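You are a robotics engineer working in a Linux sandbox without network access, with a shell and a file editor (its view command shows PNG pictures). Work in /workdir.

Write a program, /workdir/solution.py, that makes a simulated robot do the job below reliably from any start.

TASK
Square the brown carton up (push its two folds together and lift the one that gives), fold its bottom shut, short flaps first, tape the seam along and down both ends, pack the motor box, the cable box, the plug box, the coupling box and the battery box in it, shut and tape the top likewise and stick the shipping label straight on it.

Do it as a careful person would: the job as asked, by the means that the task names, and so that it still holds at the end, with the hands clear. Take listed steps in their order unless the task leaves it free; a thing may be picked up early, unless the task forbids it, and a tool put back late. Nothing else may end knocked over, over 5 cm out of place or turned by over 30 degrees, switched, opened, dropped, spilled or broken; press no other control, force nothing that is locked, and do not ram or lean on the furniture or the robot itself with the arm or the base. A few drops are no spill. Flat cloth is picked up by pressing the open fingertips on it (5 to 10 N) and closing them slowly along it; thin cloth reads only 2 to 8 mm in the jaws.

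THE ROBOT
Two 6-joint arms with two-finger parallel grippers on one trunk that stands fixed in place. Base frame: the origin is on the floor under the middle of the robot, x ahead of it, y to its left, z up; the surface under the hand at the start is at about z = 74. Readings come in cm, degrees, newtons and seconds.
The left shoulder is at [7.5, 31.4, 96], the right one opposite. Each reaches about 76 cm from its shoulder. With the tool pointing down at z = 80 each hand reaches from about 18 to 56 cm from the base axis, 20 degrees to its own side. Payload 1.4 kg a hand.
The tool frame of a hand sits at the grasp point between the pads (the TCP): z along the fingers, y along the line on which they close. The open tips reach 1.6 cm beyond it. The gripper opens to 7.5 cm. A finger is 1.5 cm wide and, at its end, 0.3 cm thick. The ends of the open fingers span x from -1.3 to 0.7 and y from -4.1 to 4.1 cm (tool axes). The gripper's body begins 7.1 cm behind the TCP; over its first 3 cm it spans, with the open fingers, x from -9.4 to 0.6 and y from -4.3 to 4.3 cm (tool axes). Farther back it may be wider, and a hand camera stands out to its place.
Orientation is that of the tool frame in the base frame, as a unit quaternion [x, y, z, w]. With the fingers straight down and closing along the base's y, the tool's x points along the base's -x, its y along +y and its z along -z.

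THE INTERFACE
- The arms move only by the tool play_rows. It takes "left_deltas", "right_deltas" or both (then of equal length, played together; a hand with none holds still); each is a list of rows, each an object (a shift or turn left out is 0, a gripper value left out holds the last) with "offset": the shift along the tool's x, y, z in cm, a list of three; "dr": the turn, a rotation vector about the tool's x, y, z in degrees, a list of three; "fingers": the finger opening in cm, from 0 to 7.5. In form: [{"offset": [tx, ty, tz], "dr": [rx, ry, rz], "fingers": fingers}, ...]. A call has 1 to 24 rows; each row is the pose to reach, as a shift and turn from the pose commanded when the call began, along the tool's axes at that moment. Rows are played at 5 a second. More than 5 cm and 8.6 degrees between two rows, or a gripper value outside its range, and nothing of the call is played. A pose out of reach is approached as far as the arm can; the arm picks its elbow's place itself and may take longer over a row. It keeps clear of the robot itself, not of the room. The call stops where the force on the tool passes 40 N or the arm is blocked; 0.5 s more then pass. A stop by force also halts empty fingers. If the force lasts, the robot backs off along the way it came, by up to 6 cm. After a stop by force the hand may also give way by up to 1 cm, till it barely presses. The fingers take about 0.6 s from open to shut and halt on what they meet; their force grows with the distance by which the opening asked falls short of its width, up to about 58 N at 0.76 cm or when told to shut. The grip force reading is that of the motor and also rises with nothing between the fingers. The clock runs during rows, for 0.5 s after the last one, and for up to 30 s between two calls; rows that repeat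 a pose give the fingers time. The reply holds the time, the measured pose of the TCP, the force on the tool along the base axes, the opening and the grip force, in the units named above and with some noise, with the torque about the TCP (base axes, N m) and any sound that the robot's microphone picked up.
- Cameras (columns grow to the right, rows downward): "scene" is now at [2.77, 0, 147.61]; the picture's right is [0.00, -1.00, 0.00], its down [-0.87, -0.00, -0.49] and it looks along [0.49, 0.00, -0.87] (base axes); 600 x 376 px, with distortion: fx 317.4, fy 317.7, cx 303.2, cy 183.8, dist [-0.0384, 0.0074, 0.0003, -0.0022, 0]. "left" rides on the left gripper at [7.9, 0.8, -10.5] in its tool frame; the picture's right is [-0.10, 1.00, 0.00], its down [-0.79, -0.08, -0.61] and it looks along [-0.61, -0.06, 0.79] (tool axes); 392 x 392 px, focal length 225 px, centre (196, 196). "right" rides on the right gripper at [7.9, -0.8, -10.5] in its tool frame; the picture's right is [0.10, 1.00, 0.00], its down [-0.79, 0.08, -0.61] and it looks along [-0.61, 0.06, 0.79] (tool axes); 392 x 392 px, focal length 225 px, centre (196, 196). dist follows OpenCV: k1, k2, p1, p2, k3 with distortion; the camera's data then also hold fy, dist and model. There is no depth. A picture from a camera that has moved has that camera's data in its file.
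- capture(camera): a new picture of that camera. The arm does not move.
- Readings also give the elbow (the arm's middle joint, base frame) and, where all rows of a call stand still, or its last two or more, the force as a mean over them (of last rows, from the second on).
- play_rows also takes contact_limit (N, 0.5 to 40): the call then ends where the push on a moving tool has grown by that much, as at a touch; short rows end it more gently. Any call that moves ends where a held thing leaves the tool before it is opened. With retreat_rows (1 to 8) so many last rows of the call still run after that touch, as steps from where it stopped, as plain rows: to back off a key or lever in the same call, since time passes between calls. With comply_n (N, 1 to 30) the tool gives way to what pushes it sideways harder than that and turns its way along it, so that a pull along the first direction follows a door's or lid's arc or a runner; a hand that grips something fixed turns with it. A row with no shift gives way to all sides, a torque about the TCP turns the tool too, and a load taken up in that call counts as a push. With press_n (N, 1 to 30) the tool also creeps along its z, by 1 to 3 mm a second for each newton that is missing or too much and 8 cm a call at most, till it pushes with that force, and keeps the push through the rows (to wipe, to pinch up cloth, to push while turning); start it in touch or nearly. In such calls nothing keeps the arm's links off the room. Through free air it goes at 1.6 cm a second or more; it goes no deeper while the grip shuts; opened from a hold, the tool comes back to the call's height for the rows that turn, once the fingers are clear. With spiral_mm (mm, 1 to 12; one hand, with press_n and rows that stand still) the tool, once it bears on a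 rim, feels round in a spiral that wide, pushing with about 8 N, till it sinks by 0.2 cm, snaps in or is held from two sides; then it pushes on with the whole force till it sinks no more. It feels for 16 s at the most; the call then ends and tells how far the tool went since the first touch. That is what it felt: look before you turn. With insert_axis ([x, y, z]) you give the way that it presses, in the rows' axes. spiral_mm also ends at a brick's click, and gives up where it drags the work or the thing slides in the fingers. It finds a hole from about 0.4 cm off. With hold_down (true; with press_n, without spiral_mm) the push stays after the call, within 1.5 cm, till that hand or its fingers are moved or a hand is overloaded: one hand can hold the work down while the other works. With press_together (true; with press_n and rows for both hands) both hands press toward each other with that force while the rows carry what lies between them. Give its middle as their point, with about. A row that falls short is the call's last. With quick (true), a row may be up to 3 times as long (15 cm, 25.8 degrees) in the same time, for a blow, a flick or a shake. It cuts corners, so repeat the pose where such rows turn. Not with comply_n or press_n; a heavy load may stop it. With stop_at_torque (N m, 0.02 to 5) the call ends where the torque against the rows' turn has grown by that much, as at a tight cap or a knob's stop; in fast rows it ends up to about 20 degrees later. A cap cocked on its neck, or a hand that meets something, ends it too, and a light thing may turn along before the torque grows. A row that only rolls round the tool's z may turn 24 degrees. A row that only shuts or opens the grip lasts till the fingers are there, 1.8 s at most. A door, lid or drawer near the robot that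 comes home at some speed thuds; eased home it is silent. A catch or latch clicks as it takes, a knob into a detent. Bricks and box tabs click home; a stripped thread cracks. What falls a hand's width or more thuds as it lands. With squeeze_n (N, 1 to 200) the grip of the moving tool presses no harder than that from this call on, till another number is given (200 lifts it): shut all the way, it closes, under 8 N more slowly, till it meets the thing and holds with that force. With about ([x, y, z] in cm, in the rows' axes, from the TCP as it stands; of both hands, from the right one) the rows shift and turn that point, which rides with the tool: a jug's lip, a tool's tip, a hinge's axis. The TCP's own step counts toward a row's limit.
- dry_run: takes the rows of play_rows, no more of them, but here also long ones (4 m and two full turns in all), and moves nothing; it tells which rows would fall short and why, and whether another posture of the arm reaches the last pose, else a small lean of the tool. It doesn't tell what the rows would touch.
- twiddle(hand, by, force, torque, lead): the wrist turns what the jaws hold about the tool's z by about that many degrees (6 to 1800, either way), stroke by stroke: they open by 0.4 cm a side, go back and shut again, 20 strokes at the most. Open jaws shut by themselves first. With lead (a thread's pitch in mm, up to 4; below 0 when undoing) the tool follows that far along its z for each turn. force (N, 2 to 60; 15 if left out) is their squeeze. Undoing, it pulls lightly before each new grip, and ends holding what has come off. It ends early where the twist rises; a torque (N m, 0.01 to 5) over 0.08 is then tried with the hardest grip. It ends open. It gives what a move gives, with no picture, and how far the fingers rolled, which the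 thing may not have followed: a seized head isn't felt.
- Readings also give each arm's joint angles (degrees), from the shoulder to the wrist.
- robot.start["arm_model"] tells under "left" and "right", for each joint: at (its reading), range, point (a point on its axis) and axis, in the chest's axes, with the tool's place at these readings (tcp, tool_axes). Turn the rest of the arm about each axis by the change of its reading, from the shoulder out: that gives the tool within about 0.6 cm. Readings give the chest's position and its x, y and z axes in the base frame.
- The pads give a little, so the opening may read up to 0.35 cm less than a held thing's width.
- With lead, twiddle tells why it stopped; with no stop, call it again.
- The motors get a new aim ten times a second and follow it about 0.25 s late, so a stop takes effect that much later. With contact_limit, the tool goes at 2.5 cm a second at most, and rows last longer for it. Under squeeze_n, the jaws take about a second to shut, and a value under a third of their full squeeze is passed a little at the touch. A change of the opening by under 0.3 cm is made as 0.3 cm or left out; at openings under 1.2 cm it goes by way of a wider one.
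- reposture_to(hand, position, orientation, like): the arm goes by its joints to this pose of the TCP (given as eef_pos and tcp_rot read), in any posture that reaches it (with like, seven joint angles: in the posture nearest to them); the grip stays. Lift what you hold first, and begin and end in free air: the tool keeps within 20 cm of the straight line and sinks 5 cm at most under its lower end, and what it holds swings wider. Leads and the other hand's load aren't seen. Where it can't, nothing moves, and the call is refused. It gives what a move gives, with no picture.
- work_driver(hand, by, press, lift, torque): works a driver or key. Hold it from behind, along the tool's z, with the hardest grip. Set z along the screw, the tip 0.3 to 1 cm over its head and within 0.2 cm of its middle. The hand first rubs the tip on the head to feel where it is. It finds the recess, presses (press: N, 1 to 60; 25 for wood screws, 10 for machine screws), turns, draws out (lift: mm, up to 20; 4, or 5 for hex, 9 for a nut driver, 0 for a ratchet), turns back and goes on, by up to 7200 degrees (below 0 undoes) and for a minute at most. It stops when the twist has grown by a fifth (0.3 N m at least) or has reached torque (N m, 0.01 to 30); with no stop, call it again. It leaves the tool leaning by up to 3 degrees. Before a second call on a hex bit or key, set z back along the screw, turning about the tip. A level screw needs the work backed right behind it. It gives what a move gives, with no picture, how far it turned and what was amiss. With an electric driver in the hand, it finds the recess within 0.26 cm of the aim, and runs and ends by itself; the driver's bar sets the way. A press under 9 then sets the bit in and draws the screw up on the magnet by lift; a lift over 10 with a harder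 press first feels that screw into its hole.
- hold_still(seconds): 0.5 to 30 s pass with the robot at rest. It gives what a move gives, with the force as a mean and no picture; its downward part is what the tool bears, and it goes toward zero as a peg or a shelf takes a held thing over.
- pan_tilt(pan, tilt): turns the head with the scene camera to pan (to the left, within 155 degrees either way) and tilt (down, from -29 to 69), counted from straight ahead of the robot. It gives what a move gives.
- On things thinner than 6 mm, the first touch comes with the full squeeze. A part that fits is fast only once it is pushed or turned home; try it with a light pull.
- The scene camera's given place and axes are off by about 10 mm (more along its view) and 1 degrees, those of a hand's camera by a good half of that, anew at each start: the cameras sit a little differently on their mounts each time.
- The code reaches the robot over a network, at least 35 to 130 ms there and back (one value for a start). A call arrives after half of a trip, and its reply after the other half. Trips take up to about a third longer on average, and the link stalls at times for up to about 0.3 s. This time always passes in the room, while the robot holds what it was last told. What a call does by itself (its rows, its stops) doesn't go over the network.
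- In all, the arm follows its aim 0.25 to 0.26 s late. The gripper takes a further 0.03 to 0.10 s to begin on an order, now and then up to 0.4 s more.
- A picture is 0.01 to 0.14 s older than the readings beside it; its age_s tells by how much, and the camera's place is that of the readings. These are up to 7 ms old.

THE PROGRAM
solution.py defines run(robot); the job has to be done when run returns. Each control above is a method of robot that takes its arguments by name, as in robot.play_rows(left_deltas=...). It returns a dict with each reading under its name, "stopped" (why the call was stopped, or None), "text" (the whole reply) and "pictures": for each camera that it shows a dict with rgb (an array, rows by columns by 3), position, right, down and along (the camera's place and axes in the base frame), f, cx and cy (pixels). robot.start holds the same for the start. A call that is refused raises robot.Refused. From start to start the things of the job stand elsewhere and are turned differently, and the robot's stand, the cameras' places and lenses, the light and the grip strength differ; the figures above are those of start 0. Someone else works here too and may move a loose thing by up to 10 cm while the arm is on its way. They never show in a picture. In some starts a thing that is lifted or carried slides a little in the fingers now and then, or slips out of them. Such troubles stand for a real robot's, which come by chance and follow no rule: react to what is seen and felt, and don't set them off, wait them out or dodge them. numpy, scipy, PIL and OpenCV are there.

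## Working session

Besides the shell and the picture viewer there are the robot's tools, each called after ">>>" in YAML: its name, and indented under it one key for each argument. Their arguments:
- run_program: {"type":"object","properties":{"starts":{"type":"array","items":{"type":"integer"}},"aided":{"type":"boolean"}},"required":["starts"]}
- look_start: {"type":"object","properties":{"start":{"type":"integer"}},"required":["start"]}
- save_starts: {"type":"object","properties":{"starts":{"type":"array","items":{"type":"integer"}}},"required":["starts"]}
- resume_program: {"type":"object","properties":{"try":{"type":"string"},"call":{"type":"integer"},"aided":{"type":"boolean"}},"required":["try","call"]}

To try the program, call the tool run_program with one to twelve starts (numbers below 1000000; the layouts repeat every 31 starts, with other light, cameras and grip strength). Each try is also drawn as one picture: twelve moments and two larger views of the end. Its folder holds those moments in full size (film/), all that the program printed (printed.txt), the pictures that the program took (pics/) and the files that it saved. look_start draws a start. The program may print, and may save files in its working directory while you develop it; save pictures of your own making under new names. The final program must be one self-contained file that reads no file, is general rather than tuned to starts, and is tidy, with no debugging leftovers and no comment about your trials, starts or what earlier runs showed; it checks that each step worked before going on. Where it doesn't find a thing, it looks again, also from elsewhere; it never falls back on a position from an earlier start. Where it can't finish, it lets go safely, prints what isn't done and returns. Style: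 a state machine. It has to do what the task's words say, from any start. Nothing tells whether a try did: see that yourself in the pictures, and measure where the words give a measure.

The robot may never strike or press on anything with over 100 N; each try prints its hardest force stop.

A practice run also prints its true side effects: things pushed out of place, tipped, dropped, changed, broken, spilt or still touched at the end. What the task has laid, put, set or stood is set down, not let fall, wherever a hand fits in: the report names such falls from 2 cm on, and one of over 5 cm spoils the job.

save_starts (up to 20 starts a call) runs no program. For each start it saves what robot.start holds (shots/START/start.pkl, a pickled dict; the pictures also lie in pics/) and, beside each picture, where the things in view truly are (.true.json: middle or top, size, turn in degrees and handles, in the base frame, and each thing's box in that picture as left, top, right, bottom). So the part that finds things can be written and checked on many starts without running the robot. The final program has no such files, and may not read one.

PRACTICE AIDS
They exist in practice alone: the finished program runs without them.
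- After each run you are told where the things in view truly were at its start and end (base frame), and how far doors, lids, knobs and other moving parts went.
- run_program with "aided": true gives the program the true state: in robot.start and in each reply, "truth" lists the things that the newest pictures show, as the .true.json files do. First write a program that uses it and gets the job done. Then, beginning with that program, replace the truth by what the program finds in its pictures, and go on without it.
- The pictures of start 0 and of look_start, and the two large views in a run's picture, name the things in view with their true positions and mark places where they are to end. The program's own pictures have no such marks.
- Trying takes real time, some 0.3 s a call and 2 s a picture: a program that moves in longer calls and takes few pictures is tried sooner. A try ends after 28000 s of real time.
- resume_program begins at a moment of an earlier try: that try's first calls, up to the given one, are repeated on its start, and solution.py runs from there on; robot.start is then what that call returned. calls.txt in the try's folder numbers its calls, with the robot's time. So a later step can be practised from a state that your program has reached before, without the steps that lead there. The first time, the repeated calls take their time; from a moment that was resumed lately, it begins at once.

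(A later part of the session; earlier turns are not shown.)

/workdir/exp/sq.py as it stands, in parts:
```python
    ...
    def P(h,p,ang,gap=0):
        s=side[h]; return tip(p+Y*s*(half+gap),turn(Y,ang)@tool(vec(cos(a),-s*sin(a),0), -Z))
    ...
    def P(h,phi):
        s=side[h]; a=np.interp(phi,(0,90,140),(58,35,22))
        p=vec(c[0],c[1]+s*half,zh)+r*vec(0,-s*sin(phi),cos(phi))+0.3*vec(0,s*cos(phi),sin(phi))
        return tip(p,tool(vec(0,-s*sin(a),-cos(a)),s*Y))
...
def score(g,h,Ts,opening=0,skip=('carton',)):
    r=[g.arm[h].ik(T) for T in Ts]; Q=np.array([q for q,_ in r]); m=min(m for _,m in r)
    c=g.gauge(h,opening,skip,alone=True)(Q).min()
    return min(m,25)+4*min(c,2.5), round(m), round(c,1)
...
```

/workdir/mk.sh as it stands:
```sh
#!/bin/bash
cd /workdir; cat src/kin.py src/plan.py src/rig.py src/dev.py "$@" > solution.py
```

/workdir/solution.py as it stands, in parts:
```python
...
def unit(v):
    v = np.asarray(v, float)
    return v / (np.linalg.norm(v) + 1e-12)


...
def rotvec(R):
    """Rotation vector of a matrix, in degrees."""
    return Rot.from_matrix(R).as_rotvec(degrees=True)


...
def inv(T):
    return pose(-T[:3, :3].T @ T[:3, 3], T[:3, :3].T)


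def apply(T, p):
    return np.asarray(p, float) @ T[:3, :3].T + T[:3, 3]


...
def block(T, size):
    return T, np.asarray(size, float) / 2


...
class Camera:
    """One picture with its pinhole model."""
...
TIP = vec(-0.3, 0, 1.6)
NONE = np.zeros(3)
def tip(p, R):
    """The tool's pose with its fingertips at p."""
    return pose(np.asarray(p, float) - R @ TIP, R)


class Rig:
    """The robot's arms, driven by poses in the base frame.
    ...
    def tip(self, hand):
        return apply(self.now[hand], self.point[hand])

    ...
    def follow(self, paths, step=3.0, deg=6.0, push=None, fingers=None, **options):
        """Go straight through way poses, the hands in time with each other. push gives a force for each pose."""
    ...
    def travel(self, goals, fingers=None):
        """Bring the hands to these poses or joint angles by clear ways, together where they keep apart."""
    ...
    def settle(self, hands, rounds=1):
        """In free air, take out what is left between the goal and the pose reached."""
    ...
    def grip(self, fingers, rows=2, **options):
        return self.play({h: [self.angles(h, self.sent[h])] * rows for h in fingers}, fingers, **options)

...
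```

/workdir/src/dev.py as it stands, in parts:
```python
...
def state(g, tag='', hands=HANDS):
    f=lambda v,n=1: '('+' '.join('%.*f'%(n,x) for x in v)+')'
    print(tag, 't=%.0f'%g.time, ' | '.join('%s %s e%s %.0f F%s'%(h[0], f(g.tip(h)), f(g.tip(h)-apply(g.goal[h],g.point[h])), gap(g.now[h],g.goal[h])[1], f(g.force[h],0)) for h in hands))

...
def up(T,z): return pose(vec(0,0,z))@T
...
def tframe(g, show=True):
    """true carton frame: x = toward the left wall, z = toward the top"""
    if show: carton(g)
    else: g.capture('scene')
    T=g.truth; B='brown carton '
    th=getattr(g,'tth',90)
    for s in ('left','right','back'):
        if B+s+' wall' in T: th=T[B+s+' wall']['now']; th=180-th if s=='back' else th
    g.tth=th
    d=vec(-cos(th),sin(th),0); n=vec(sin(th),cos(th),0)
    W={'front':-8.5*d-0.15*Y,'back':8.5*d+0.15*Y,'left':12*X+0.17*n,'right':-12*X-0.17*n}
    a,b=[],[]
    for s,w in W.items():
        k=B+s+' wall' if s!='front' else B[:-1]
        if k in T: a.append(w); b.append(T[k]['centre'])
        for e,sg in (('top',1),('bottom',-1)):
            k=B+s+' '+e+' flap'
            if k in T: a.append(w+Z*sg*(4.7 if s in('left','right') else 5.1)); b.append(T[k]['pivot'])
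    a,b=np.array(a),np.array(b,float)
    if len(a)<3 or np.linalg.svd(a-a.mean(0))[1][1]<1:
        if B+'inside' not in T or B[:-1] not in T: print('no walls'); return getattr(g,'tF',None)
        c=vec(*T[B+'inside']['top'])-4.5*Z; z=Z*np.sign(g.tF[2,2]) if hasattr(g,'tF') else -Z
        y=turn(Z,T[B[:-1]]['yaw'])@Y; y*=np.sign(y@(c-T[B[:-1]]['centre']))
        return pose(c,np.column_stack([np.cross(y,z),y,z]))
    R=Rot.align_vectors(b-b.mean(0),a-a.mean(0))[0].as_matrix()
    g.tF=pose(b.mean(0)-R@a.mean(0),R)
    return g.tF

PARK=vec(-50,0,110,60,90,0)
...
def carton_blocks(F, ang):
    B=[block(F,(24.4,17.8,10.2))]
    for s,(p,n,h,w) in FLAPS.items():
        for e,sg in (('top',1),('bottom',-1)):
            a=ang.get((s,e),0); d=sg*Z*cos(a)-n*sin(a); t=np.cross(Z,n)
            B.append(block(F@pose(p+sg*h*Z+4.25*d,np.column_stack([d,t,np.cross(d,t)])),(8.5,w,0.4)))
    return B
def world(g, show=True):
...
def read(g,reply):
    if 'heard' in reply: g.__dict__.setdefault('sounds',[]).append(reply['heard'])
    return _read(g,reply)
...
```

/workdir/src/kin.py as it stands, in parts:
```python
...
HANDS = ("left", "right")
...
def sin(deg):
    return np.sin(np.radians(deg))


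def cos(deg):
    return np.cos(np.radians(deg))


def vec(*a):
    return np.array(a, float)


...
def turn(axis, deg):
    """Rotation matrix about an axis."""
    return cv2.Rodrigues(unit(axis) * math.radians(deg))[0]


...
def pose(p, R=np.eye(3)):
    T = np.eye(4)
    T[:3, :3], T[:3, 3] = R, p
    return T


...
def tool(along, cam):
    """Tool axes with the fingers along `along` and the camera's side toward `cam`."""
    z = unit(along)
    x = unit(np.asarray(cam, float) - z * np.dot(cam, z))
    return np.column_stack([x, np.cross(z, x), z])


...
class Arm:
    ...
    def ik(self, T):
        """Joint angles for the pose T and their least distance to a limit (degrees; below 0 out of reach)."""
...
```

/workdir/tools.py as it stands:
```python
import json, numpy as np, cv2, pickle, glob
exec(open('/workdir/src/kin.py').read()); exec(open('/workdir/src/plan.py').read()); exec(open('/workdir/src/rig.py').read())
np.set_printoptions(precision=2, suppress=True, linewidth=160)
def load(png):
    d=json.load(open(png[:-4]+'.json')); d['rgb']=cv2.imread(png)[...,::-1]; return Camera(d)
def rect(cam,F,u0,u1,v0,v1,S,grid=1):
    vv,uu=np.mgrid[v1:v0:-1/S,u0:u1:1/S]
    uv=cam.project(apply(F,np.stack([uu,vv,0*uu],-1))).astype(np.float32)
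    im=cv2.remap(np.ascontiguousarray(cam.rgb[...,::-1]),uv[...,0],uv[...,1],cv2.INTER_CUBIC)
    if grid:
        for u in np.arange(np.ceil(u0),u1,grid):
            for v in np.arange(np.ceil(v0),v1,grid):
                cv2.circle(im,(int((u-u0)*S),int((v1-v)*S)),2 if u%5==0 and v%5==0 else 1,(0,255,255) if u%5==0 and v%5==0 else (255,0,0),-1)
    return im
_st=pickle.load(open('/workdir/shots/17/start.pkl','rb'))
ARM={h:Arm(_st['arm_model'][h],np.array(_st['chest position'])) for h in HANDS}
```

```bash
cd /workdir
cat layouts.py | head -20; cat > s7.py <<'EOF'
exec(open('tools.py').read()); exec(open('src/dev.py').read())
def truth(i):
    out={}
    for f in glob.glob(f'shots/{i}/pics/*.true.json'):
        d=json.load(open(f)); d=d if isinstance(d,list) else d.get('things',d)
        for t in d: out[t['name']]=t
    return out
if __name__=='__main__':
  for i in range(20):
    T=truth(i); s='%2d '%i
    c=T['brown carton']; s+='C(%.0f,%.0f,%.0f) '%(*c['centre'][:2],(c['yaw']+180)%180-90)
    for n in ('motor','cable','plug','coupling','battery'):
        t=T.get(n+' box')
        if not t: s+=n[:3]+' ?; '; continue
        best=None
        for ax in (0,1):
            if t['size'][1-ax]>6.1: continue
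            d=turn(Z,t['yaw'])[:,ax]
            for h in HANDS:
              for lean in range(-70,71,10):
                for sg in (1,-1):
                    R=tool(-Z*cos(lean)+d*sg*sin(lean),-d*sg); m=ARM[h].ik(pose(t['centre'],R))[1]; m2=ARM[h].ik(pose(vec(*t['centre'])+5*Z,R))[1]
                    if min(m,m2)>4 and (best is None or abs(lean)<abs(best[0])): best=(lean,h[0],ax)
        s+='%s(%.0f,%.0f,%.0f)%s '%(n[:3],*t['centre'][:2],t['yaw']%180,best and '%d%s'%best[:2])
    print(s)
EOF
python3 s7.py; python3 -c "
exec(open('/workdir/s7.py').read().split('if __name__')[0])
T=truth(3)
for k in T:
    if 'flap' not in k: print(T[k])" | cut -c1-330
```

```text
import json, numpy as np, cv2, pickle
exec(open('src/kin.py').read()); exec(open('src/rig.py').read())
def truth(i):
    T={}
    for c in ['scene','left','right']:
        for t in json.load(open(f'shots/{i}/pics/000_{c}.true.json'))['things']: T[t['name']]=t
    return T
if __name__=='__main__':
    S=3.0; tiles=[]
    def px(p): return (int(220-p[1]*S), int(300-p[0]*S))
    for i in range(20):
        T=truth(i)
        cam=Camera(pickle.load(open(f'shots/{i}/start.pkl','rb'))['pictures']['scene'])
        yy,xx=np.mgrid[0:300,0:440]
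        P=np.stack([(300-yy)/S,(220-xx)/S,74+0*xx],-1)
        uv=cam.project(P).astype(np.float32)
        im=cv2.remap(cam.rgb[...,::-1],uv[...,0],uv[...,1],cv2.INTER_LINEAR)
        def rect(c,s,yaw,col):
            R=turn(Z,yaw); pts=[px(np.array(c)+R@vec(a*s[0]/2,b*s[1]/2,0)) for a,b in((1,1),(1,-1),(-1,-1),(-1,1))]
            cv2.polylines(im,[np.array(pts)],True,col,1)
 0 C(35,5,14) mot(27,30,139)0l cab(40,25,88)0l plu(62,7,144)30l cou(53,31,61)0l bat(56,19,78)0l 
{'name': 'brown carton', 'centre': [42.8, 0.9, 74.2], 'size': [24.0, 10.1, 0.4], 'yaw': -64.0, 'tilt': 0, 'foot_top_z': [74.0, 74.3], 'box': [0, 165, 33, 191]}
{'name': 'motor box', 'centre': [40.8, 30.3, 76.1], 'size': [12.5, 5.2, 4.3], 'yaw': -101.0, 'tilt': 0, 'foot_top_z': [74.0, 78.3], 'box': [64, 164, 142, 204]}
{'name': 'brown carton inside', 'top': [38.8, -1.0, 82.8], 'size': [22.8, 15.8], 'yaw': -64.0}
{'name': 'cable box', 'centre': [62.9, 32.6, 75.8], 'size': [11.0, 5.5, 3.6], 'yaw': -74.0, 'tilt': 0, 'foot_top_z': [74.0, 77.6], 'box': [136, 236, 170, 269]}
{'name': 'plug box', 'centre': [30.2, 24.2, 75.6], 'size': [7.0, 4.8, 3.2], 'yaw': -97.0, 'tilt': 0, 'foot_top_z': [74.0, 77.2], 'box': [15, 114, 79, 151]}
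{'name': 'coupling box', 'centre': [72.7, -1.3, 76.0], 'size': [5.2, 4.2, 4.0], 'yaw': 117.0, 'tilt': 0, 'foot_top_z': [74.0, 78.0]}
{'name': 'battery box', 'centre': [64.2, 14.8, 75.3], 'size': [6.0, 3.4, 2.6], 'yaw': -124.0, 'tilt': 0, 'foot_top_z': [74.0, 76.6]}
{'name': 'brown carton left wall', 'centre': [41.2, 4.1, 74.9], 'moves': 'turns', 'axis': [-0.9, -0.44, 0.0], 'pivot': [45.0, -3.6, 75.0], 'now': 2.0, 'shut_open': [90.0, 0.0], 'box': [0, 167, 30, 210]}
{'name': 'brown carton back wall', 'centre': [50.2, -14.4, 75.2], 'moves': 'turns', 'axis': [-0.9, -0.44, 0.0], 'pivot': [55.5, -25.1, 75.0], 'now': 178.0, 'shut_open': [90.0, 0.0]}Traceback (most recent call last):
  File "/workdir/s7.py", line 11, in <module>
    c=T['brown carton']; s+='C(%.0f,%.0f,%.0f) '%(*c['centre'][:2],(c['yaw']+180)%180-90)
      ~^^^^^^^^^^^^^^^^
KeyError: 'brown carton'
```

```bash
cd /workdir; sed -i "s/    c=T\['brown carton'\]; s+=/    c=T.get('brown carton',{'centre':[0,0],'yaw':90}); s+=/" s7.py; python3 s7.py; python3 -c "
import cv2,numpy as np
t=[cv2.resize(cv2.imread(f'/workdir/shots/{i}/pics/000_scene.png'),(380,238),interpolation=cv2.INTER_AREA) for i in range(20)]
cv2.imwrite('/workdir/view/a.png',np.vstack([np.hstack(t[k:k+4]) for k in range(0,20,4)]))"
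```

```text
 0 C(35,5,14) mot(27,30,139)0l cab(40,25,88)0l plu(62,7,144)30l cou(53,31,61)0l bat(56,19,78)0l 
 1 C(0,0,0) mot(37,47,42)0l cab(60,20,18)20l plu(49,44,51)0l cou(38,34,56)0l bat(47,26,58)0l 
 2 C(0,0,0) mot(37,40,100)0l cab(38,25,104)0l plu(66,19,122)40l cou(61,7,26)40l bat(62,30,89)20l 
 3 C(43,1,26) mot(41,30,79)0l cab(63,33,106)None plu(30,24,83)0l cou(73,-1,117)70r bat(64,15,56)30l 
 4 C(49,-5,-14) mot(52,31,143)0l cab(72,4,166)60l plu(72,19,14)50l cou(44,15,18)0l bat(60,20,164)20l 
 5 C(46,-4,18) mot(29,35,141)0l cab(43,36,127)0l plu(46,23,46)0l cou(61,18,59)30l bat(66,10,50)40l 
 6 C(40,-5,-21) mot(25,22,91)0l cab(47,40,20)0l plu(60,17,178)20l cou(41,20,170)0l bat(49,19,45)0l 
 7 C(0,0,0) mot(31,48,88)0l cab(43,48,56)0l plu(71,36,92)None cou(72,18,102)50l bat(64,27,130)30l 
 8 C(39,7,-16) mot(29,30,160)0l cab(68,26,96)None plu(59,-5,173)30r cou(50,42,10)0l bat(58,32,56)10l 
 9 C(0,0,0) mot(28,24,82)0l cab(55,20,166)10l plu(49,30,75)0l cou(22,12,29)0l bat(59,7,163)30l 
10 C(44,1,-9) mot(26,28,68)0l cab(36,23,99)0l plu(57,27,28)10l cou(45,23,11)0l bat(58,18,134)20l 
11 C(49,4,0) mot(43,31,78)0l cab(74,13,49)None plu(59,21,170)20l cou(56,30,179)0l bat(65,38,91)30l 
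12 C(0,0,0) mot(30,21,109)0l cab(52,41,31)0l plu(60,20,107)-10l cou(28,35,50)0l bat(47,20,5)0l 
13 C(39,14,0) mot(27,42,21)0l cab(46,52,174)0l plu(46,39,86)0l cou(56,46,130)0l bat(60,5,121)40l 
14 C(44,8,0) mot(33,41,28)0l cab(51,41,23)0l plu(66,16,73)None cou(64,25,169)30l bat(40,31,9)0l 
15 C(38,-3,14) mot(25,35,162)0l cab(33,20,87)0l plu(46,22,143)0l cou(46,34,173)0l bat(55,24,117)0l 
16 C(0,0,0) mot(31,14,60)0l cab(55,36,99)0l plu(68,14,155)40l cou(39,26,49)0l bat(72,4,24)None 
17 C(39,8,0) mot(26,36,3)0l cab(61,12,146)30l plu(39,34,95)0l cou(60,40,85)20l bat(65,28,153)30l 
18 C(49,11,12) mot(53,29,171)0l cab(37,38,151)0l plu(66,29,27)40l cou(50,47,116)0l bat(72,11,3)60l 
19 C(44,6,0) mot(32,36,72)0l cab(50,38,0)0l plu(66,8,8)50l cou(56,25,108)0l bat(64,30,98)30l 
```

View /workdir/view/a.png

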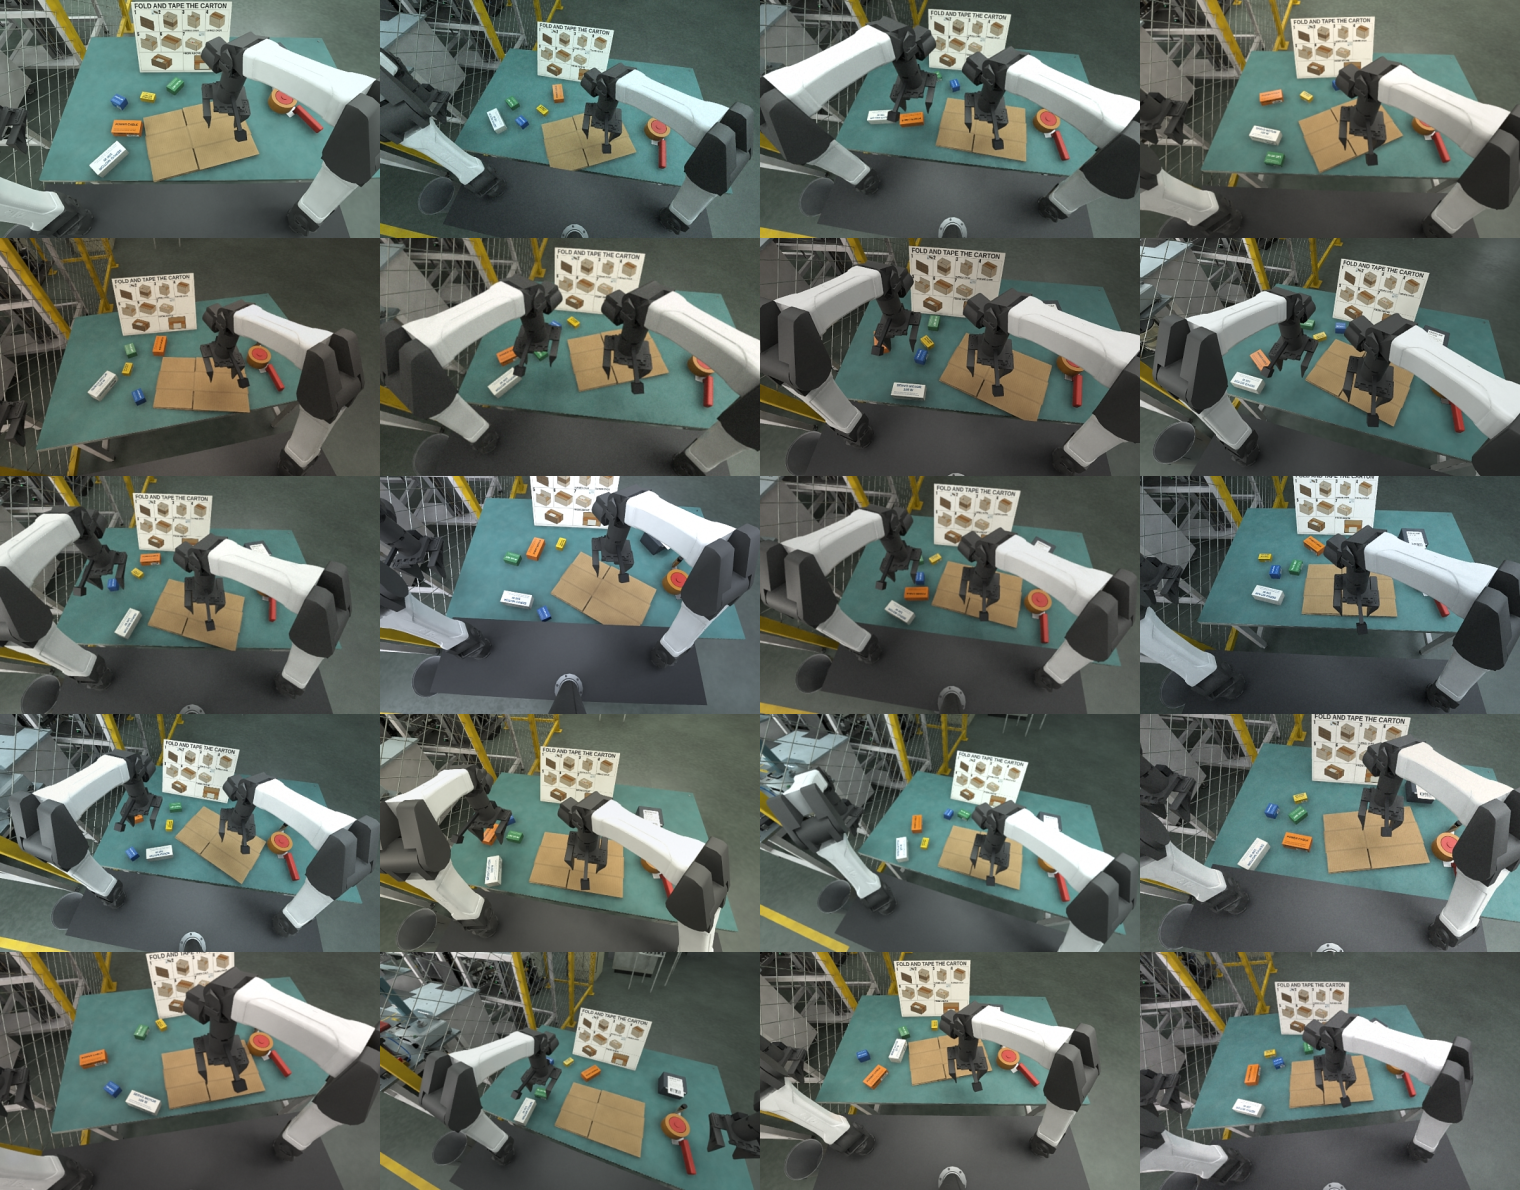

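```bash
cd /workdir; cat > exp/pk.py <<'EOF'
def box(g,n,cam='scene'):
    g.capture(cam); t=g.truth[n+' box']; return pose(t['centre'],turn(Z,t['yaw'])),vec(*t['size'])
def drag(g,n,lean,roll,f,dist=8):
    h='left'; B,size=box(g,n); d=unit((B[:3,3]-g.arm[h].base)*(1,1,0)); p=B[:3,3]+Z*size[2]/2
    R=tool(d*sin(lean)-Z*cos(lean),-d)@turn(Z,roll); P=lambda a,z: tip(p+d*a+Z*z,R)
    g.travel({h:P(0,3)},{h:0}); g.follow({h:[P(0,0.3),P(0,0.1)]},step=1,push={h:[NONE,-f*Z]})
    g.follow({h:[P(-dist,0.1)]},step=1); state(g,'drag',[h]); g.follow({h:[P(-dist,0.3),P(-dist,4)]},push={h:NONE},step=1)
    B2,_=box(g,n); print(n,'moved',B2[:3,3]-B[:3,3],g.truth[n+' box']['yaw'],g.truth[n+' box']['tilt'])
def box_grip(size,k,lean,off=0):
    R=turn(Z,90*k)@tool(vec(sin(lean),0,-cos(lean)),-X)
    return pose(turn(Z,90*k)@vec(off,0,max(size[2]-1.0,1.6*cos(lean)+0.7)-size[2]/2),R)
SLOT={'battery':(9,-3.6,1),'plug':(6.8,3.6,0),'coupling':(3.6,-3.6,0),'motor':(-4.6,3.6,0),'cable':(-5.3,-3.6,0)}
def carry(g,n,B,size,GR,goal,over):
    h='left'; k=int(abs(GR[0,1])>0.7); w=size[1-k]; T=B@GR; g.room.things.pop(n+' box',None)
    g.travel({h:up(T,7)},{h:min(7.5,w+2.5)}); g.follow({h:[T]},step=1.5); g.settle([h]); state(g,'at',[h]); g.grip({h:0},4,squeeze_n=20)
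    g.room.held[h]=np.array([(*apply(inv(GR),vec(x,0,0)),3) for x in np.linspace(-1,1,3)*max(0,size[0]/2-2.5)])
    g.follow({h:[up(T,6)]},step=1.5); print(n,'open',g.opening[h]); 
    g.travel({h:over[0]@GR}); g.follow({h:[P@GR for P in over[1:]]+[up(goal@GR,1)]},step=1.5); g.settle([h]); g.follow({h:[goal@GR]},step=0.5); state(g,'set',[h])
    g.grip({h:w+0.8},3); g.room.held[h]=np.zeros((0,4)); g.follow({h:[P@GR for P in over[::-1]]},step=2)
def pack(g,n):
    h='left'; F=world(g); B,size=box(g,n); x=F[:3,0]*np.sign(F[0,0]); C=pose(vec(*F[:2,3],74.8),np.column_stack([x,np.cross(Z,x),Z]))
    sx,sy,k0=SLOT[n]; best=[]
    for k in (k0,k0+2):
        for lean in (-10,0,10,20,30,40):
            for off in ((0,2) if size[0]>10 else (0,)):
                GR=box_grip(size,k,lean,off); w=size[1-k%2]
                for j in (k0,k0+2):
                    S=lambda x,y,z: C@pose((x,y,z+size[2]/2),turn(Z,90*j))
                    over=[S(sx*0.3,0,19.5),S(sx*0.6,sy*0.5,8),S(sx,sy,5)]
                    a=score(g,h,[B@GR,up(B@GR,7)],w+2,skip=('table',n+' box','trunk')); b=score(g,h,[P@GR for P in over+[S(sx,sy,0)]],0,skip=('table','trunk'))
                    best.append((min(a[0],b[0])+0.01*b[0],k,lean,off,j,a,b,GR,S(sx,sy,0),over))
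    best.sort(key=lambda r:-r[0]); print(n,best[0][:7])
    carry(g,n,B,size,*best[0][7:]); g.travel({h:PARK}); B,_=box(g,n); F=world(g); print('  ->',apply(inv(C),B[:3,3]),rotvec(C[:3,:3].T@B[:3,:3]),g.truth[n+' box']['tilt'])
EOF
python3 - <<'EOF'
s=open('/workdir/src/dev.py').read()
s=s.replace("    B=[block(F,(24.4,17.8,10.2))]\n","""    B=[block(F,(24.4,17.8,10.2))]
    if F[2,2]>0.9 and ang.get(('left','top'),0)<30: B=[block(F@pose(p),(0.4,17.8,10.2) if p[0] else (24.4,0.4,10.2)) for p in (12.15*X,-12.15*X,8.7*Y,-8.7*Y)]
""")
s=s.replace("z=Z*np.sign(g.tF[2,2]) if hasattr(g,'tF') else -Z","z=Z if c[2]<80 else -Z; c[2]=T[B[:-1]]['centre'][2]")
open('/workdir/src/dev.py','w').write(s)
EOF
cat > exp/e23.py <<'EOF'
def run(robot):
    g = Rig(robot); F=world(g)
    drag(g,'battery',45,0,4,12); world(g,False); drag(g,'coupling',63,90,4,8); g.travel({'left':PARK})
    for n in ('battery','plug','coupling','motor'): pack(g,n)
EOF
./mk.sh exp/sq.py exp/pk.py exp/e23.py; tail -3 runs/047_start48/calls.txt
cat > mock.py <<'EOF'
"""kinematic stand-in for the robot: python3 mock.py RUN  (uses that run's last dumped reply and truth)"""
import sys,pickle,os,copy,numpy as np
from scipy.spatial.transform import Rotation as Rot
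class Mock:
    class Refused(Exception): pass
    def __init__(s,d):
        s.start,s.truth,s.pic=pickle.load(open(d+'/last.pkl','rb')); s.r=copy.deepcopy(s.start)
    def play_rows(s,**k):
        for h in ('left','right'):
            rows=k.get(h+'_deltas')
            if rows:
                R=Rot.from_quat(s.r[h+'_tcp_rot']); s.r[h+'_eef_pos']=list(s.r[h+'_eef_pos']+R.apply(rows[-1]['offset'])); s.r[h+'_tcp_rot']=list((R*Rot.from_rotvec(rows[-1]['dr'],degrees=True)).as_quat())
                s.r[h+'_opening']=rows[-1].get('fingers',s.r[h+'_opening']); n=len(rows)
        s.r['time_s']+=0.2*n+0.7; s.r['stopped']=None; return dict(s.r)
    def capture(s,camera): return dict(truth=list(s.truth.values()),pictures={camera:s.pic})
    def hold_still(s,seconds): return dict(s.r)
if __name__=='__main__':
    os.makedirs('/tmp/mock',exist_ok=True); os.chdir('/tmp/mock'); import runpy,glob
    runpy.run_path('/workdir/solution.py')['run'](Mock(glob.glob('/workdir/runs/%s*'%sys.argv[1])[0]))
EOF
cat >> src/dev.py <<'EOF'
_cap=Rig.capture
def capture(g,name):
    reply=g.robot.capture(camera=name); g.truth={t["name"]: t for t in reply.get("truth", [])}
    seen=g.__dict__.setdefault('seen',{}); seen.update(g.truth)
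    pickle.dump(({**g.robot.start,**g.reply,'pictures':None},{k:v for k,v in seen.items() if k in g.truth or 'carton' not in k},reply["pictures"][name]),open('last.pkl','wb'))
    return Camera(reply["pictures"][name])
Rig.capture=capture
EOF
./mk.sh exp/sq.py exp/pk.py exp/e23.py
```

```text
181 254.2 s capture
182 258.4 s play_rows
183 258.5 s capture
```

>>> resume_program:
  try: "runs/047_start48"
  call: 182
  aided: true

```text
start 48: the program crashed; ended at 284 s after 17 calls; force stops 0; side effects: none; picture: runs/048_start48/film.png
truly, at the start (base frame, cm): brown carton middle [39.0, 8.5, 74.2], turned -90.0 degrees; motor box middle [26.4, 36.3, 76.1], turned -177.0 degrees; brown carton inside top [34.5, 8.5, 82.8], turned -90.0 degrees; cable box middle [61.4, 12.4, 75.8], turned 146.0 degrees; plug box middle [38.8, 33.5, 75.6], turned -85.0 degrees; coupling box middle [60.5, 40.1, 76.0], turned -95.0 degrees; battery box middle [65.4, 28.4, 75.3], turned -27.0 degrees; shipping label middle [64.5, -33.0, 81.5], turned -90.0 degrees; brown carton back bottom flap middle [29.6, -8.5, 75.2], turned to 0.0 degrees (shut 90.0, open 0.0); brown carton front bottom flap middle [29.6, 8.5, 74.2], turned to 0.0 degrees (shut 90.0, open 0.0); brown carton left bottom flap middle [30.0, 12.0, 74.9], turned to 0.0 degrees (shut 90.0, open 0.0); brown carton back wall middle [39.0, -8.5, 75.2], turned to 178.0 degrees (shut 90.0, open 0.0); brown carton left wall middle [39.0, 12.0, 74.9], turned to 2.0 degrees (shut 90.0, open 0.0); brown carton left top flap middle [48.0, 12.0, 74.9], turned to 0.0 degrees (shut 90.0, open 0.0); brown carton back top flap middle [48.4, -8.5, 75.2], turned to 0.0 degrees (shut 90.0, open 0.0); brown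 carton front top flap middle [48.4, 8.5, 74.2], turned to 0.0 degrees (shut 90.0, open 0.0)
truly, at the end (base frame, cm): brown carton middle [39.2, -8.9, 79.2], turned 151.0 degrees; motor box middle [26.4, 36.3, 76.1], turned -177.0 degrees; brown carton inside top [43.4, -1.3, 74.8], turned 151.0 degrees; cable box middle [61.4, 12.4, 75.8], turned 146.0 degrees; plug box middle [37.9, 33.2, 75.6], turned -82.0 degrees; coupling box middle [56.8, 40.3, 76.1], turned -89.0 degrees; battery box middle [65.4, 28.4, 75.3], turned -27.0 degrees; shipping label middle [64.5, -33.0, 81.5], turned -90.0 degrees; red tape gun middle [37.9, -39.6, 76.9], turned 55.0 degrees
truly, parts that move: brown carton back bottom flap turns from 90 (shut) to 0 (open) degrees: 0 at the start, 0 to 90.3 on the way, 90.2 at the end; brown carton front bottom flap turns from 90 (shut) to 0 (open) degrees: 0 at the start, 0 to 90.3 on the way, 90.2 at the end; brown carton left bottom flap turns from 90 (shut) to 0 (open) degrees: 0 at the start, 0 to 92.4 on the way, 90 at the end; brown carton back wall turns from 90 (shut) to 0 (open) degrees: 178 at the start, 92.3 to 178 on the way, 92.3 at the end; brown carton left wall turns from 90 (shut) to 0 (open) degrees: 2 at the start, 2 to 87.7 on the way, 87.7 at the end; brown carton left top flap turns from 90 (shut) to 0 (open) degrees: 0 at the start, 0 to 0 on the way, 0 at the end; brown carton back top flap turns from 90 (shut) to 0 (open) degrees: 0 at the start, 0 to 0.6 on the way, 0.6 at the end; brown carton front top flap turns from 90 (shut) to 0 (open) degrees: 0 at the start, 0 to 0.9 on the way, 0.9 at the end
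     front [39.2, -8.9, 79.2] yaw 151.0 tilt 90; in [43.4, -1.3, 74.8] 151.0; 
drag t=267 l (51.3 29.1 74.5) e(-2.1 0.3 -2.2) 6 F(6 0 -5)
battery moved [0. 0. 0.] -27.0 0
drag t=277 l (50.1 38.9 74.4) e(-2.5 0.2 -3.7) 8 F(3 2 -5)
coupling moved [-3.7  0.2  0.1] -89.0 90
     front [39.2, -8.9, 79.2] yaw 151.0 tilt 90; in [43.4, -1.3, 74.8] 151.0; 
battery (np.float64(-48.87951433738509), 1, 40, 0, 3, (np.float64(-49.13372483971353), -43, np.float64(-1.4)), (np.float64(25.42105023284391), 46, np.float64(0.1)))
Traceback (most recent call last):
  File "solution.py", line 776, in run
    for n in ('battery','plug','coupling','motor'): pack(g,n)
                                                    ~~~~^^^^^
  File "solution.py", line 772, in pack
    carry(g,n,B,size,*best[0][7:]); g.travel({h:PARK}); B,_=box(g,n); F=world(g); print('  ->',apply(inv(C),B[:3,3]),rotvec(C[:3,:3].T@B[:3,:3]),g.truth[n+' box']['tilt'])
    ~~~~~^^^^^^^^^^^^^^^^^^^^^^^^^
  File "solution.py", line 754, in carry
    g.travel({h:up(T,7)},{h:min(7.5,w+2.5)}); g.follow({h:[T]},step=1.5); g.settle([h]); state(g,'at',[h]); g.grip({h:0},4,squeeze_n=20)
    ~~~~~~~~^^^^^^^^^^^^^^^^^^^^^^^^^^^^^^^^
  File "solution.py", line 412, in travel
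    goals = {h: g if g.ndim == 1 else self.solve(h, g) for h, g in goals.items()}
                                      ~~~~~~~~~~^^^^^^
  File "solution.py", line 386, in solve
    raise Trouble("the %s hand cannot reach %s" % (hand, T[:3, 3].round()))
<run_path>.Trouble: the left hand cannot reach [65. 28. 83.]
```

```bash
cd /workdir
cat > s8.py <<'EOF'
exec(open('s7.py').read().split('if __name__')[0])
import itertools
a=ARM['left']; print(a.lo,a.hi,a.upper,a.fore,a.neck,a.wrist,a.offset,a.bend)
for i in range(20):
    T=truth(i)
    for n in ('motor','cable','plug','coupling','battery'):
        t=T[n+' box']; B=pose(t['centre'],turn(Z,t['yaw'])); size=vec(*t['size'])
        if min(np.linalg.norm((B[:3,3]-ARM[h].base)[:2]) for h in HANDS)<60: continue
        best=None
        for k in range(4):
            L,W=size[[k%2,1-k%2]]
            if W>6.1: continue
            for psi,tau,lean,back in itertools.product(range(-40,41,10),range(-20,21,10),range(0,66,5),(0,1)):
                cost=abs(psi)+1.5*abs(tau)+3*back+lean/20
                if best and cost>=best[0]: continue
                R=turn(Z,90*k)@turn(X,tau)@turn(Z,psi)@tool(vec(sin(lean),0,-cos(lean)),-X)
                low=min((R@vec(9.6,y,-10.2)-R@TIP)[2] for y in (-2,2)); low=min(low,-3.75*abs(R[2,1]))
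                z=max(size[2]-2.3,0.5-low)
                if z+W/2*abs(R[2,1])>size[2]-0.9: continue
                p=turn(Z,90*k)@vec(-(L/2-2)*back+0.8*(1-back)*sin(lean),0,z-size[2]/2)
                for h in HANDS:
                    m=ARM[h].ik(B@tip(p,R))[1]
                    if m>2: best=(cost,h,k,psi,tau,lean,back,round(m))
        print(i,n,t['centre'][:2],best and best[1:])
EOF
python3 s8.py
```

```text
[-148.  -88.    2.  -88.    2. -118.] [173. 118. 175.  88. 178. 118.] 26.40359445227108 25.217186599618923 7.3976139342 [ -4.4   -0.   -16.63] 1.9957204213015414 -13.75932537685648
0 plug [61.6, 6.8] ('left', 2, 0, 0, 30, 0, 19)
2 plug [65.6, 19.0] ('left', 0, 0, 0, 40, 0, 15)
3 coupling [72.7, -1.3] None
3 battery [64.2, 14.8] ('left', 1, 0, 0, 30, 0, 18)
4 cable [71.6, 4.0] ('left', 2, 0, 0, 55, 0, 9)
4 plug [71.5, 19.3] ('left', 2, 0, 0, 45, 0, 7)
5 battery [65.6, 9.7] ('left', 1, 0, 0, 35, 0, 8)
7 plug [70.8, 36.2] ('left', 0, -40, 0, 55, 0, 13)
7 coupling [72.4, 18.5] ('left', 3, 0, 0, 50, 0, 15)
8 cable [67.8, 25.7] ('left', 0, 30, 0, 45, 0, 11)
11 cable [73.9, 13.3] ('left', 2, -40, 0, 55, 0, 6)
14 plug [66.5, 15.9] ('left', 2, -30, 0, 50, 0, 2)
16 plug [68.0, 14.2] ('left', 0, 0, 0, 40, 0, 22)
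16 battery [71.6, 4.3] ('left', 0, -40, 0, 50, 1, 7)
18 plug [66.4, 28.6] ('left', 2, 0, 0, 30, 0, 9)
18 battery [72.5, 11.2] ('left', 2, 0, 0, 50, 1, 16)
19 plug [66.1, 8.4] ('left', 2, 0, 0, 40, 0, 11)
```

```bash
cd /workdir; python3 - <<'EOF'
s=open('exp/pk.py').read()
s=s.replace("def drag(g,n,lean,roll,f,dist=8):","def drag(g,n,lean,roll,f,dist=8,beyond=0.7):")
s=s.replace("p=B[:3,3]+Z*size[2]/2\n","p=B[:3,3]+Z*(size[2]/2-max(0,beyond)/math.tan(math.radians(lean)))+d*(beyond+(size[:2]/2/(np.abs(d@B[:3,:2])+1e-6)).min())\n")
open('exp/pk.py','w').write(s)
EOF
cat > exp/e23.py <<'EOF'
def run(robot):
    g = Rig(robot); F=world(g)
    for a in (('battery',45,0,3,6),('battery',55,90,3,6),('coupling',55,90,3,6),('plug',55,90,4,4,-1.5),('cable',55,90,3,4),('motor',40,0,3,3)):
        try: drag(g,*a)
        except Trouble as e: print(a,e)
        world(g,False)
    g.travel({'left':PARK}); world(g)
EOF
./mk.sh exp/sq.py exp/pk.py exp/e23.py; python3 mock.py 048 | cut -c1-120
```

```text
     front [39.2, -8.9, 79.2] yaw 151.0 tilt 90; in [43.4, -1.3, 74.8] 151.0; 
drag t=292 l (60.9 26.9 73.3) e(-2.5 -1.5 -2.7) 5 F(0 -2 -4)
battery moved [0. 0. 0.] -27.0 0
drag t=301 l (60.8 27.6 73.0) e(-2.6 -0.8 -3.2) 5 F(0 -2 -4)
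battery moved [0. 0. 0.] -27.0 0
drag t=308 l (51.4 38.8 74.9) e(-2.3 -0.9 -2.8) 5 F(0 -2 -4)
coupling moved [0. 0. 0.] -89.0 90
('plug', 55, 90, 4, 4, -1.5) the left hand cannot reach [35. 33. 78.]
drag t=320 l (60.8 11.1 74.0) e(-2.9 -0.5 -3.2) 5 F(0 -2 -4)
cable moved [0. 0. 0.] 146.0 0
drag t=329 l (28.4 36.6 76.0) e(-2.0 -0.9 -1.6) 4 F(0 -2 -4)
motor moved [0. 0. 0.] -177.0 0
     front [39.2, -8.9, 79.2] yaw 151.0 tilt 90; in [43.4, -1.3, 74.8] 151.0; 
```

>>> resume_program:
  try: "runs/047_start48"
  call: 182
  aided: true

```text
start 48: the program crashed; ended at 277 s after 14 calls; force stops 0; side effects: none; picture: runs/049_start48/film.png
truly, at the start (base frame, cm): brown carton middle [39.0, 8.5, 74.2], turned -90.0 degrees; motor box middle [26.4, 36.3, 76.1], turned -177.0 degrees; brown carton inside top [34.5, 8.5, 82.8], turned -90.0 degrees; cable box middle [61.4, 12.4, 75.8], turned 146.0 degrees; plug box middle [38.8, 33.5, 75.6], turned -85.0 degrees; coupling box middle [60.5, 40.1, 76.0], turned -95.0 degrees; battery box middle [65.4, 28.4, 75.3], turned -27.0 degrees; shipping label middle [64.5, -33.0, 81.5], turned -90.0 degrees; brown carton back bottom flap middle [29.6, -8.5, 75.2], turned to 0.0 degrees (shut 90.0, open 0.0); brown carton front bottom flap middle [29.6, 8.5, 74.2], turned to 0.0 degrees (shut 90.0, open 0.0); brown carton left bottom flap middle [30.0, 12.0, 74.9], turned to 0.0 degrees (shut 90.0, open 0.0); brown carton back wall middle [39.0, -8.5, 75.2], turned to 178.0 degrees (shut 90.0, open 0.0); brown carton left wall middle [39.0, 12.0, 74.9], turned to 2.0 degrees (shut 90.0, open 0.0); brown carton left top flap middle [48.0, 12.0, 74.9], turned to 0.0 degrees (shut 90.0, open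 0.0); brown carton back top flap middle [48.4, -8.5, 75.2], turned to 0.0 degrees (shut 90.0, open 0.0); brown carton front top flap middle [48.4, 8.5, 74.2], turned to 0.0 degrees (shut 90.0, open 0.0)
truly, at the end (base frame, cm): brown carton middle [39.2, -8.9, 79.2], turned 151.0 degrees; motor box middle [26.4, 36.3, 76.1], turned -177.0 degrees; brown carton inside top [43.4, -1.3, 74.8], turned 151.0 degrees; cable box middle [61.4, 12.4, 75.8], turned 146.0 degrees; plug box middle [38.8, 33.5, 75.6], turned -85.0 degrees; coupling box middle [60.5, 40.1, 76.0], turned -95.0 degrees; shipping label middle [64.5, -33.0, 81.5], turned -90.0 degrees; brown carton back wall middle [47.0, 6.6, 79.2], turned to 92.3 degrees (shut 90.0, open 0.0); brown carton back top flap middle [47.0, 6.6, 88.6], turned to 0.6 degrees (shut 90.0, open 0.0); red tape gun middle [37.9, -39.6, 76.9], turned 55.0 degrees; brown carton back bottom flap middle [45.0, 2.9, 74.2], turned to 90.2 degrees (shut 90.0, open 0.0); brown carton right bottom flap middle [36.3, 2.8, 74.6], turned to 90.0 degrees (shut 90.0, open 0.0); brown carton right wall middle [32.5, 4.8, 79.2], turned to 87.7 degrees (shut 90.0, open 0.0); brown carton right top flap middle [32.5, 4.8, 88.2], turned to 0.0 degrees (shut 90.0, open 0.0); carton leaflet middle [83.9, 8.0, 87.3], turned -90.0 degrees; brown carton left bottom flap middle [49.9, -5.0, 74.6], turned to 90.0 degrees (shut 90.0, open 0.0)
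truly, parts that move: brown carton back bottom flap turns from 90 (shut) to 0 (open) degrees: 0 at the start, 0 to 90.2 on the way, 90.2 at the end; brown carton front bottom flap turns from 90 (shut) to 0 (open) degrees: 0 at the start, 0 to 0 on the way, 0 at the end; brown carton left bottom flap turns from 90 (shut) to 0 (open) degrees: 0 at the start, 0 to 90 on the way, 90 at the end; brown carton back wall turns from 90 (shut) to 0 (open) degrees: 178 at the start, 92.3 to 178 on the way, 92.3 at the end; brown carton left wall turns from 90 (shut) to 0 (open) degrees: 2 at the start, 2 to 87.7 on the way, 87.7 at the end; brown carton left top flap turns from 90 (shut) to 0 (open) degrees: 0 at the start, 0 to 0 on the way, 0 at the end; brown carton back top flap turns from 90 (shut) to 0 (open) degrees: 0 at the start, 0 to 0.6 on the way, 0.6 at the end; brown carton front top flap turns from 90 (shut) to 0 (open) degrees: 0 at the start, 0 to 0 on the way, 0 at the end
     front [39.2, -8.9, 79.2] yaw 151.0 tilt 90; in [43.4, -1.3, 74.8] 151.0; 
drag t=266 l (63.3 28.9 75.6) e(-0.1 0.5 -0.4) 2 F(8 0 -2)
battery moved [-6.5 -0.6  0. ] -34.0 0
drag t=275 l (57.1 28.2 76.3) e(0.3 0.3 0.1) 1 F(6 1 -2)
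Traceback (most recent call last):
  File "solution.py", line 776, in run
    try: drag(g,*a)
         ~~~~^^^^^^
  File "solution.py", line 747, in drag
    B2,_=box(g,n); print(n,'moved',B2[:3,3]-B[:3,3],g.truth[n+' box']['yaw'],g.truth[n+' box']['tilt'])
         ~~~^^^^^
  File "solution.py", line 741, in box
    g.capture(cam); t=g.truth[n+' box']; return pose(t['centre'],turn(Z,t['yaw'])),vec(*t['size'])
                      ~~~~~~~^^^^^^^^^^
KeyError: 'battery box'
```

```bash
cd /workdir
python3 - <<'EOF'
s=open('exp/pk.py').read()
s=s.replace("    carry(g,n,B,size,*best[0][7:]); g.travel","""    if best[0][0]<0:
        opts=[]
        for k in range(4):
            if size[1-k%2]>6.1: continue
            for lean in (0,20,30,40,50):
                GR=box_grip(size,k,lean); a=score(g,h,[B@GR,B@GR@pose((0,0,-6))],size[1-k%2]+2,skip=('table',n+' box','trunk'))
                for x,y in ((48,30),(45,45)):
                    S=pose((x,y,74+size[2]/2),turn(Z,10+90*k0))@pose(NONE,turn(Z,90*((k-k0)//2*2)))
                    b=score(g,h,[S@GR,up(S@GR,6)],size[1-k%2]+2,skip=('table',n+' box','trunk')); opts.append((min(a[0],b[0]),k,lean,GR,S,[up(S,5)]))
        opts.sort(key=lambda r:-r[0]); print('stage',opts[0][:3]); carry(g,n,B,size,*opts[0][3:]); g.travel({h:PARK})
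        if isinstance(g.robot.start,dict) and type(g.robot).__name__=='Mock': g.robot.truth[n+' box'].update(centre=opts[0][4][:3,3],yaw=rotvec(opts[0][4][:3,:3])[2])
        return pack(g,n)
    carry(g,n,B,size,*best[0][7:]); g.travel""")
s=s.replace("g.travel({h:up(T,7)},{h:min","g.travel({h:T@pose((0,0,-6))},{h:min")
s=s.replace("g.follow({h:[up(T,6)]},step=1.5); print(n","g.follow({h:[up(T@pose((0,0,-4)),3)]},step=1.5); print(n")
s=s.replace("[B@GR,up(B@GR,7)]","[B@GR,B@GR@pose((0,0,-6))]")
s=s.replace("B,_=box(g,n); F=world(g); print('  ->'","F=world(g)\n    if n+' box' in g.truth: B,_=box(g,n); print('  ->'")
open('exp/pk.py','w').write(s)
EOF
cat > exp/e23.py <<'EOF'
def run(robot):
    g = Rig(robot); F=world(g)
    for n in ('battery','plug','coupling','motor','cable'): pack(g,n)
EOF
./mk.sh exp/sq.py exp/pk.py exp/e23.py; python3 mock.py 048 2>&1 | cut -c1-170 | sed 's/np.float64//g' | grep -v front | tail -40
```

```text
battery ((-35.97508315754083), 1, 40, 0, 3, ((-36.22929365986927), -30, (-1.4)), ((25.42105023284391), 46, (0.1)))
stage ((27.941371465193907), 0, 40)
at t=291 l (67.2 27.7 77.1) e(0.7 -0.1 2.3) 4 F(0 -2 -4)
battery open 0.0
set t=300 l (48.5 29.0 74.7) e(0.2 0.3 -0.2) 2 F(0 -2 -4)
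battery ((24.301094625321873), 1, 40, 0, 3, ((24.046884122993433), 39, (-0.2)), ((25.42105023284391), 46, (0.1)))
at t=314 l (47.1 31.0 73.6) e(-2.2 0.7 -1.3) 4 F(0 -2 -4)
battery open 0.0
set t=327 l (50.8 -9.8 76.2) e(0.1 -0.4 0.5) 2 F(0 -2 -4)
  -> [-11.15  29.61   0.5 ] [  0.   0. -51.] 0
plug ((18.691093337000222), 0, 30, 0, 0, ((18.435793827028725), 15, (0.8)), ((25.529950997149676), 36, (0.1)))
at t=344 l (38.8 33.0 76.0) e(0.7 0.9 1.1) 3 F(0 -2 -4)
plug open 0.0
set t=357 l (52.3 -1.7 76.0) e(0.3 0.3 0.2) 3 F(0 -2 -4)
  -> [-21.54  27.51   0.8 ] [  0.   0. -53.] 0
coupling ((20.47633321284079), 2, 30, 0, 2, ((26.162379432828033), 16, (6.1)), ((20.273597240436423), 36, (-1.2)))
at t=372 l (57.1 40.6 76.6) e(0.4 -0.7 0.7) 2 F(0 -2 -4)
coupling open 0.0
set t=387 l (46.0 -6.4 76.6) e(0.3 0.3 0.1) 1 F(0 -2 -4)
  -> [-8.45 42.88  1.3 ] [  0.   0. -60.] 90
motor ((18.8056357552534), 2, 30, 0, 2, ((18.61678450356925), 9, (7.5)), ((18.885125168415318), 38, (-1.5)))
at t=401 l (28.7 36.3 77.0) e(1.2 -0.1 1.0) 3 F(0 -2 -4)
motor open 0.0
set t=415 l (42.2 3.9 77.0) e(0.1 0.4 0.1) 2 F(0 -2 -4)
  -> [-33.1   24.64   1.3 ] [  -0.   -0. -148.] 0
cable ((18.1986004881227), 2, 30, 0, 2, (35.0, 29, (5.7)), ((18.01841632487396), 40, (-1.7)))
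at t=431 l (62.4 11.8 75.6) e(0.1 -0.0 0.2) 2 F(0 -2 -4)
cable open 0.0
set t=444 l (38.1 -1.9 75.8) e(0.2 0.5 -0.3) 2 F(0 -2 -4)
  -> [ 9.1  20.71  1.  ] [  0.   0. 175.] 0
```

```bash
cd /workdir; python3 - <<'EOF'
s=open('exp/pk.py').read()
s=s.replace("for lean in (-10,0,10,20,30,40):","for lean in {'battery':(30,35),'plug':(20,25,30),'coupling':(5,10,15,20),'motor':(-10,-5,0),'cable':(-10,-5,0)}[n]:")
s=s.replace("for j in (k0,k0+2):","for j in ((4-k)%4,):").replace("turn(Z,90*j))\n","turn(Z,90*j))\n")
open('exp/pk.py','w').write(s)
EOF
./mk.sh exp/sq.py exp/pk.py exp/e23.py; python3 mock.py 048 2>&1 | cut -c1-170 | sed 's/np.float64//g' | grep -v "front\|t=\|open\|->" | tail -40
```

```text
  File "/workdir/solution.py", line 781, in pack
    opts.sort(key=lambda r:-r[0]); print('stage',opts[0][:3]); carry(g,n,B,size,*opts[0][3:]); g.travel({h:PARK})
                                                               ~~~~~^^^^^^^^^^^^^^^^^^^^^^^^^
  File "/workdir/solution.py", line 754, in carry
    g.travel({h:T@pose((0,0,-6))},{h:min(7.5,w+2.5)}); g.follow({h:[T]},step=1.5); g.settle([h]); state(g,'at',[h]); g.grip({h:0},4,squeeze_n=20)
    ~~~~~~~~^^^^^^^^^^^^^^^^^^^^^^^^^^^^^^^^^^^^^^^^^
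  File "/workdir/solution.py", line 425, in travel
    return self.run(rows, fingers=fingers)
           ~~~~~~~~^^^^^^^^^^^^^^^^^^^^^^^
  File "/workdir/solution.py", line 381, in run
    return self.play(commands, fingers, **options)
           ~~~~~~~~~^^^^^^^^^^^^^^^^^^^^^^^^^^^^^^
  File "/workdir/solution.py", line 474, in play
    ok = _play(g, *a, **k); mark(g); return ok
                            ~~~~^^^
  File "/workdir/solution.py", line 465, in mark
                                               ~~~~~~~~~~~~~^^^
    y = copier(x, memo)
    y[deepcopy(key, memo)] = deepcopy(value, memo)
                             ~~~~~~~~^^^^^^^^^^^^^
    y = copier(x, memo)
    y[deepcopy(key, memo)] = deepcopy(value, memo)
                             ~~~~~~~~^^^^^^^^^^^^^
    y = copier(x, memo)
    append(deepcopy(a, memo))
           ~~~~~~~~^^^^^^^^^
    y = copier(x, memo)
    append(deepcopy(a, memo))
           ~~~~~~~~^^^^^^^^^
    y = copier(x, memo)
RecursionError: maximum recursion depth exceeded
```

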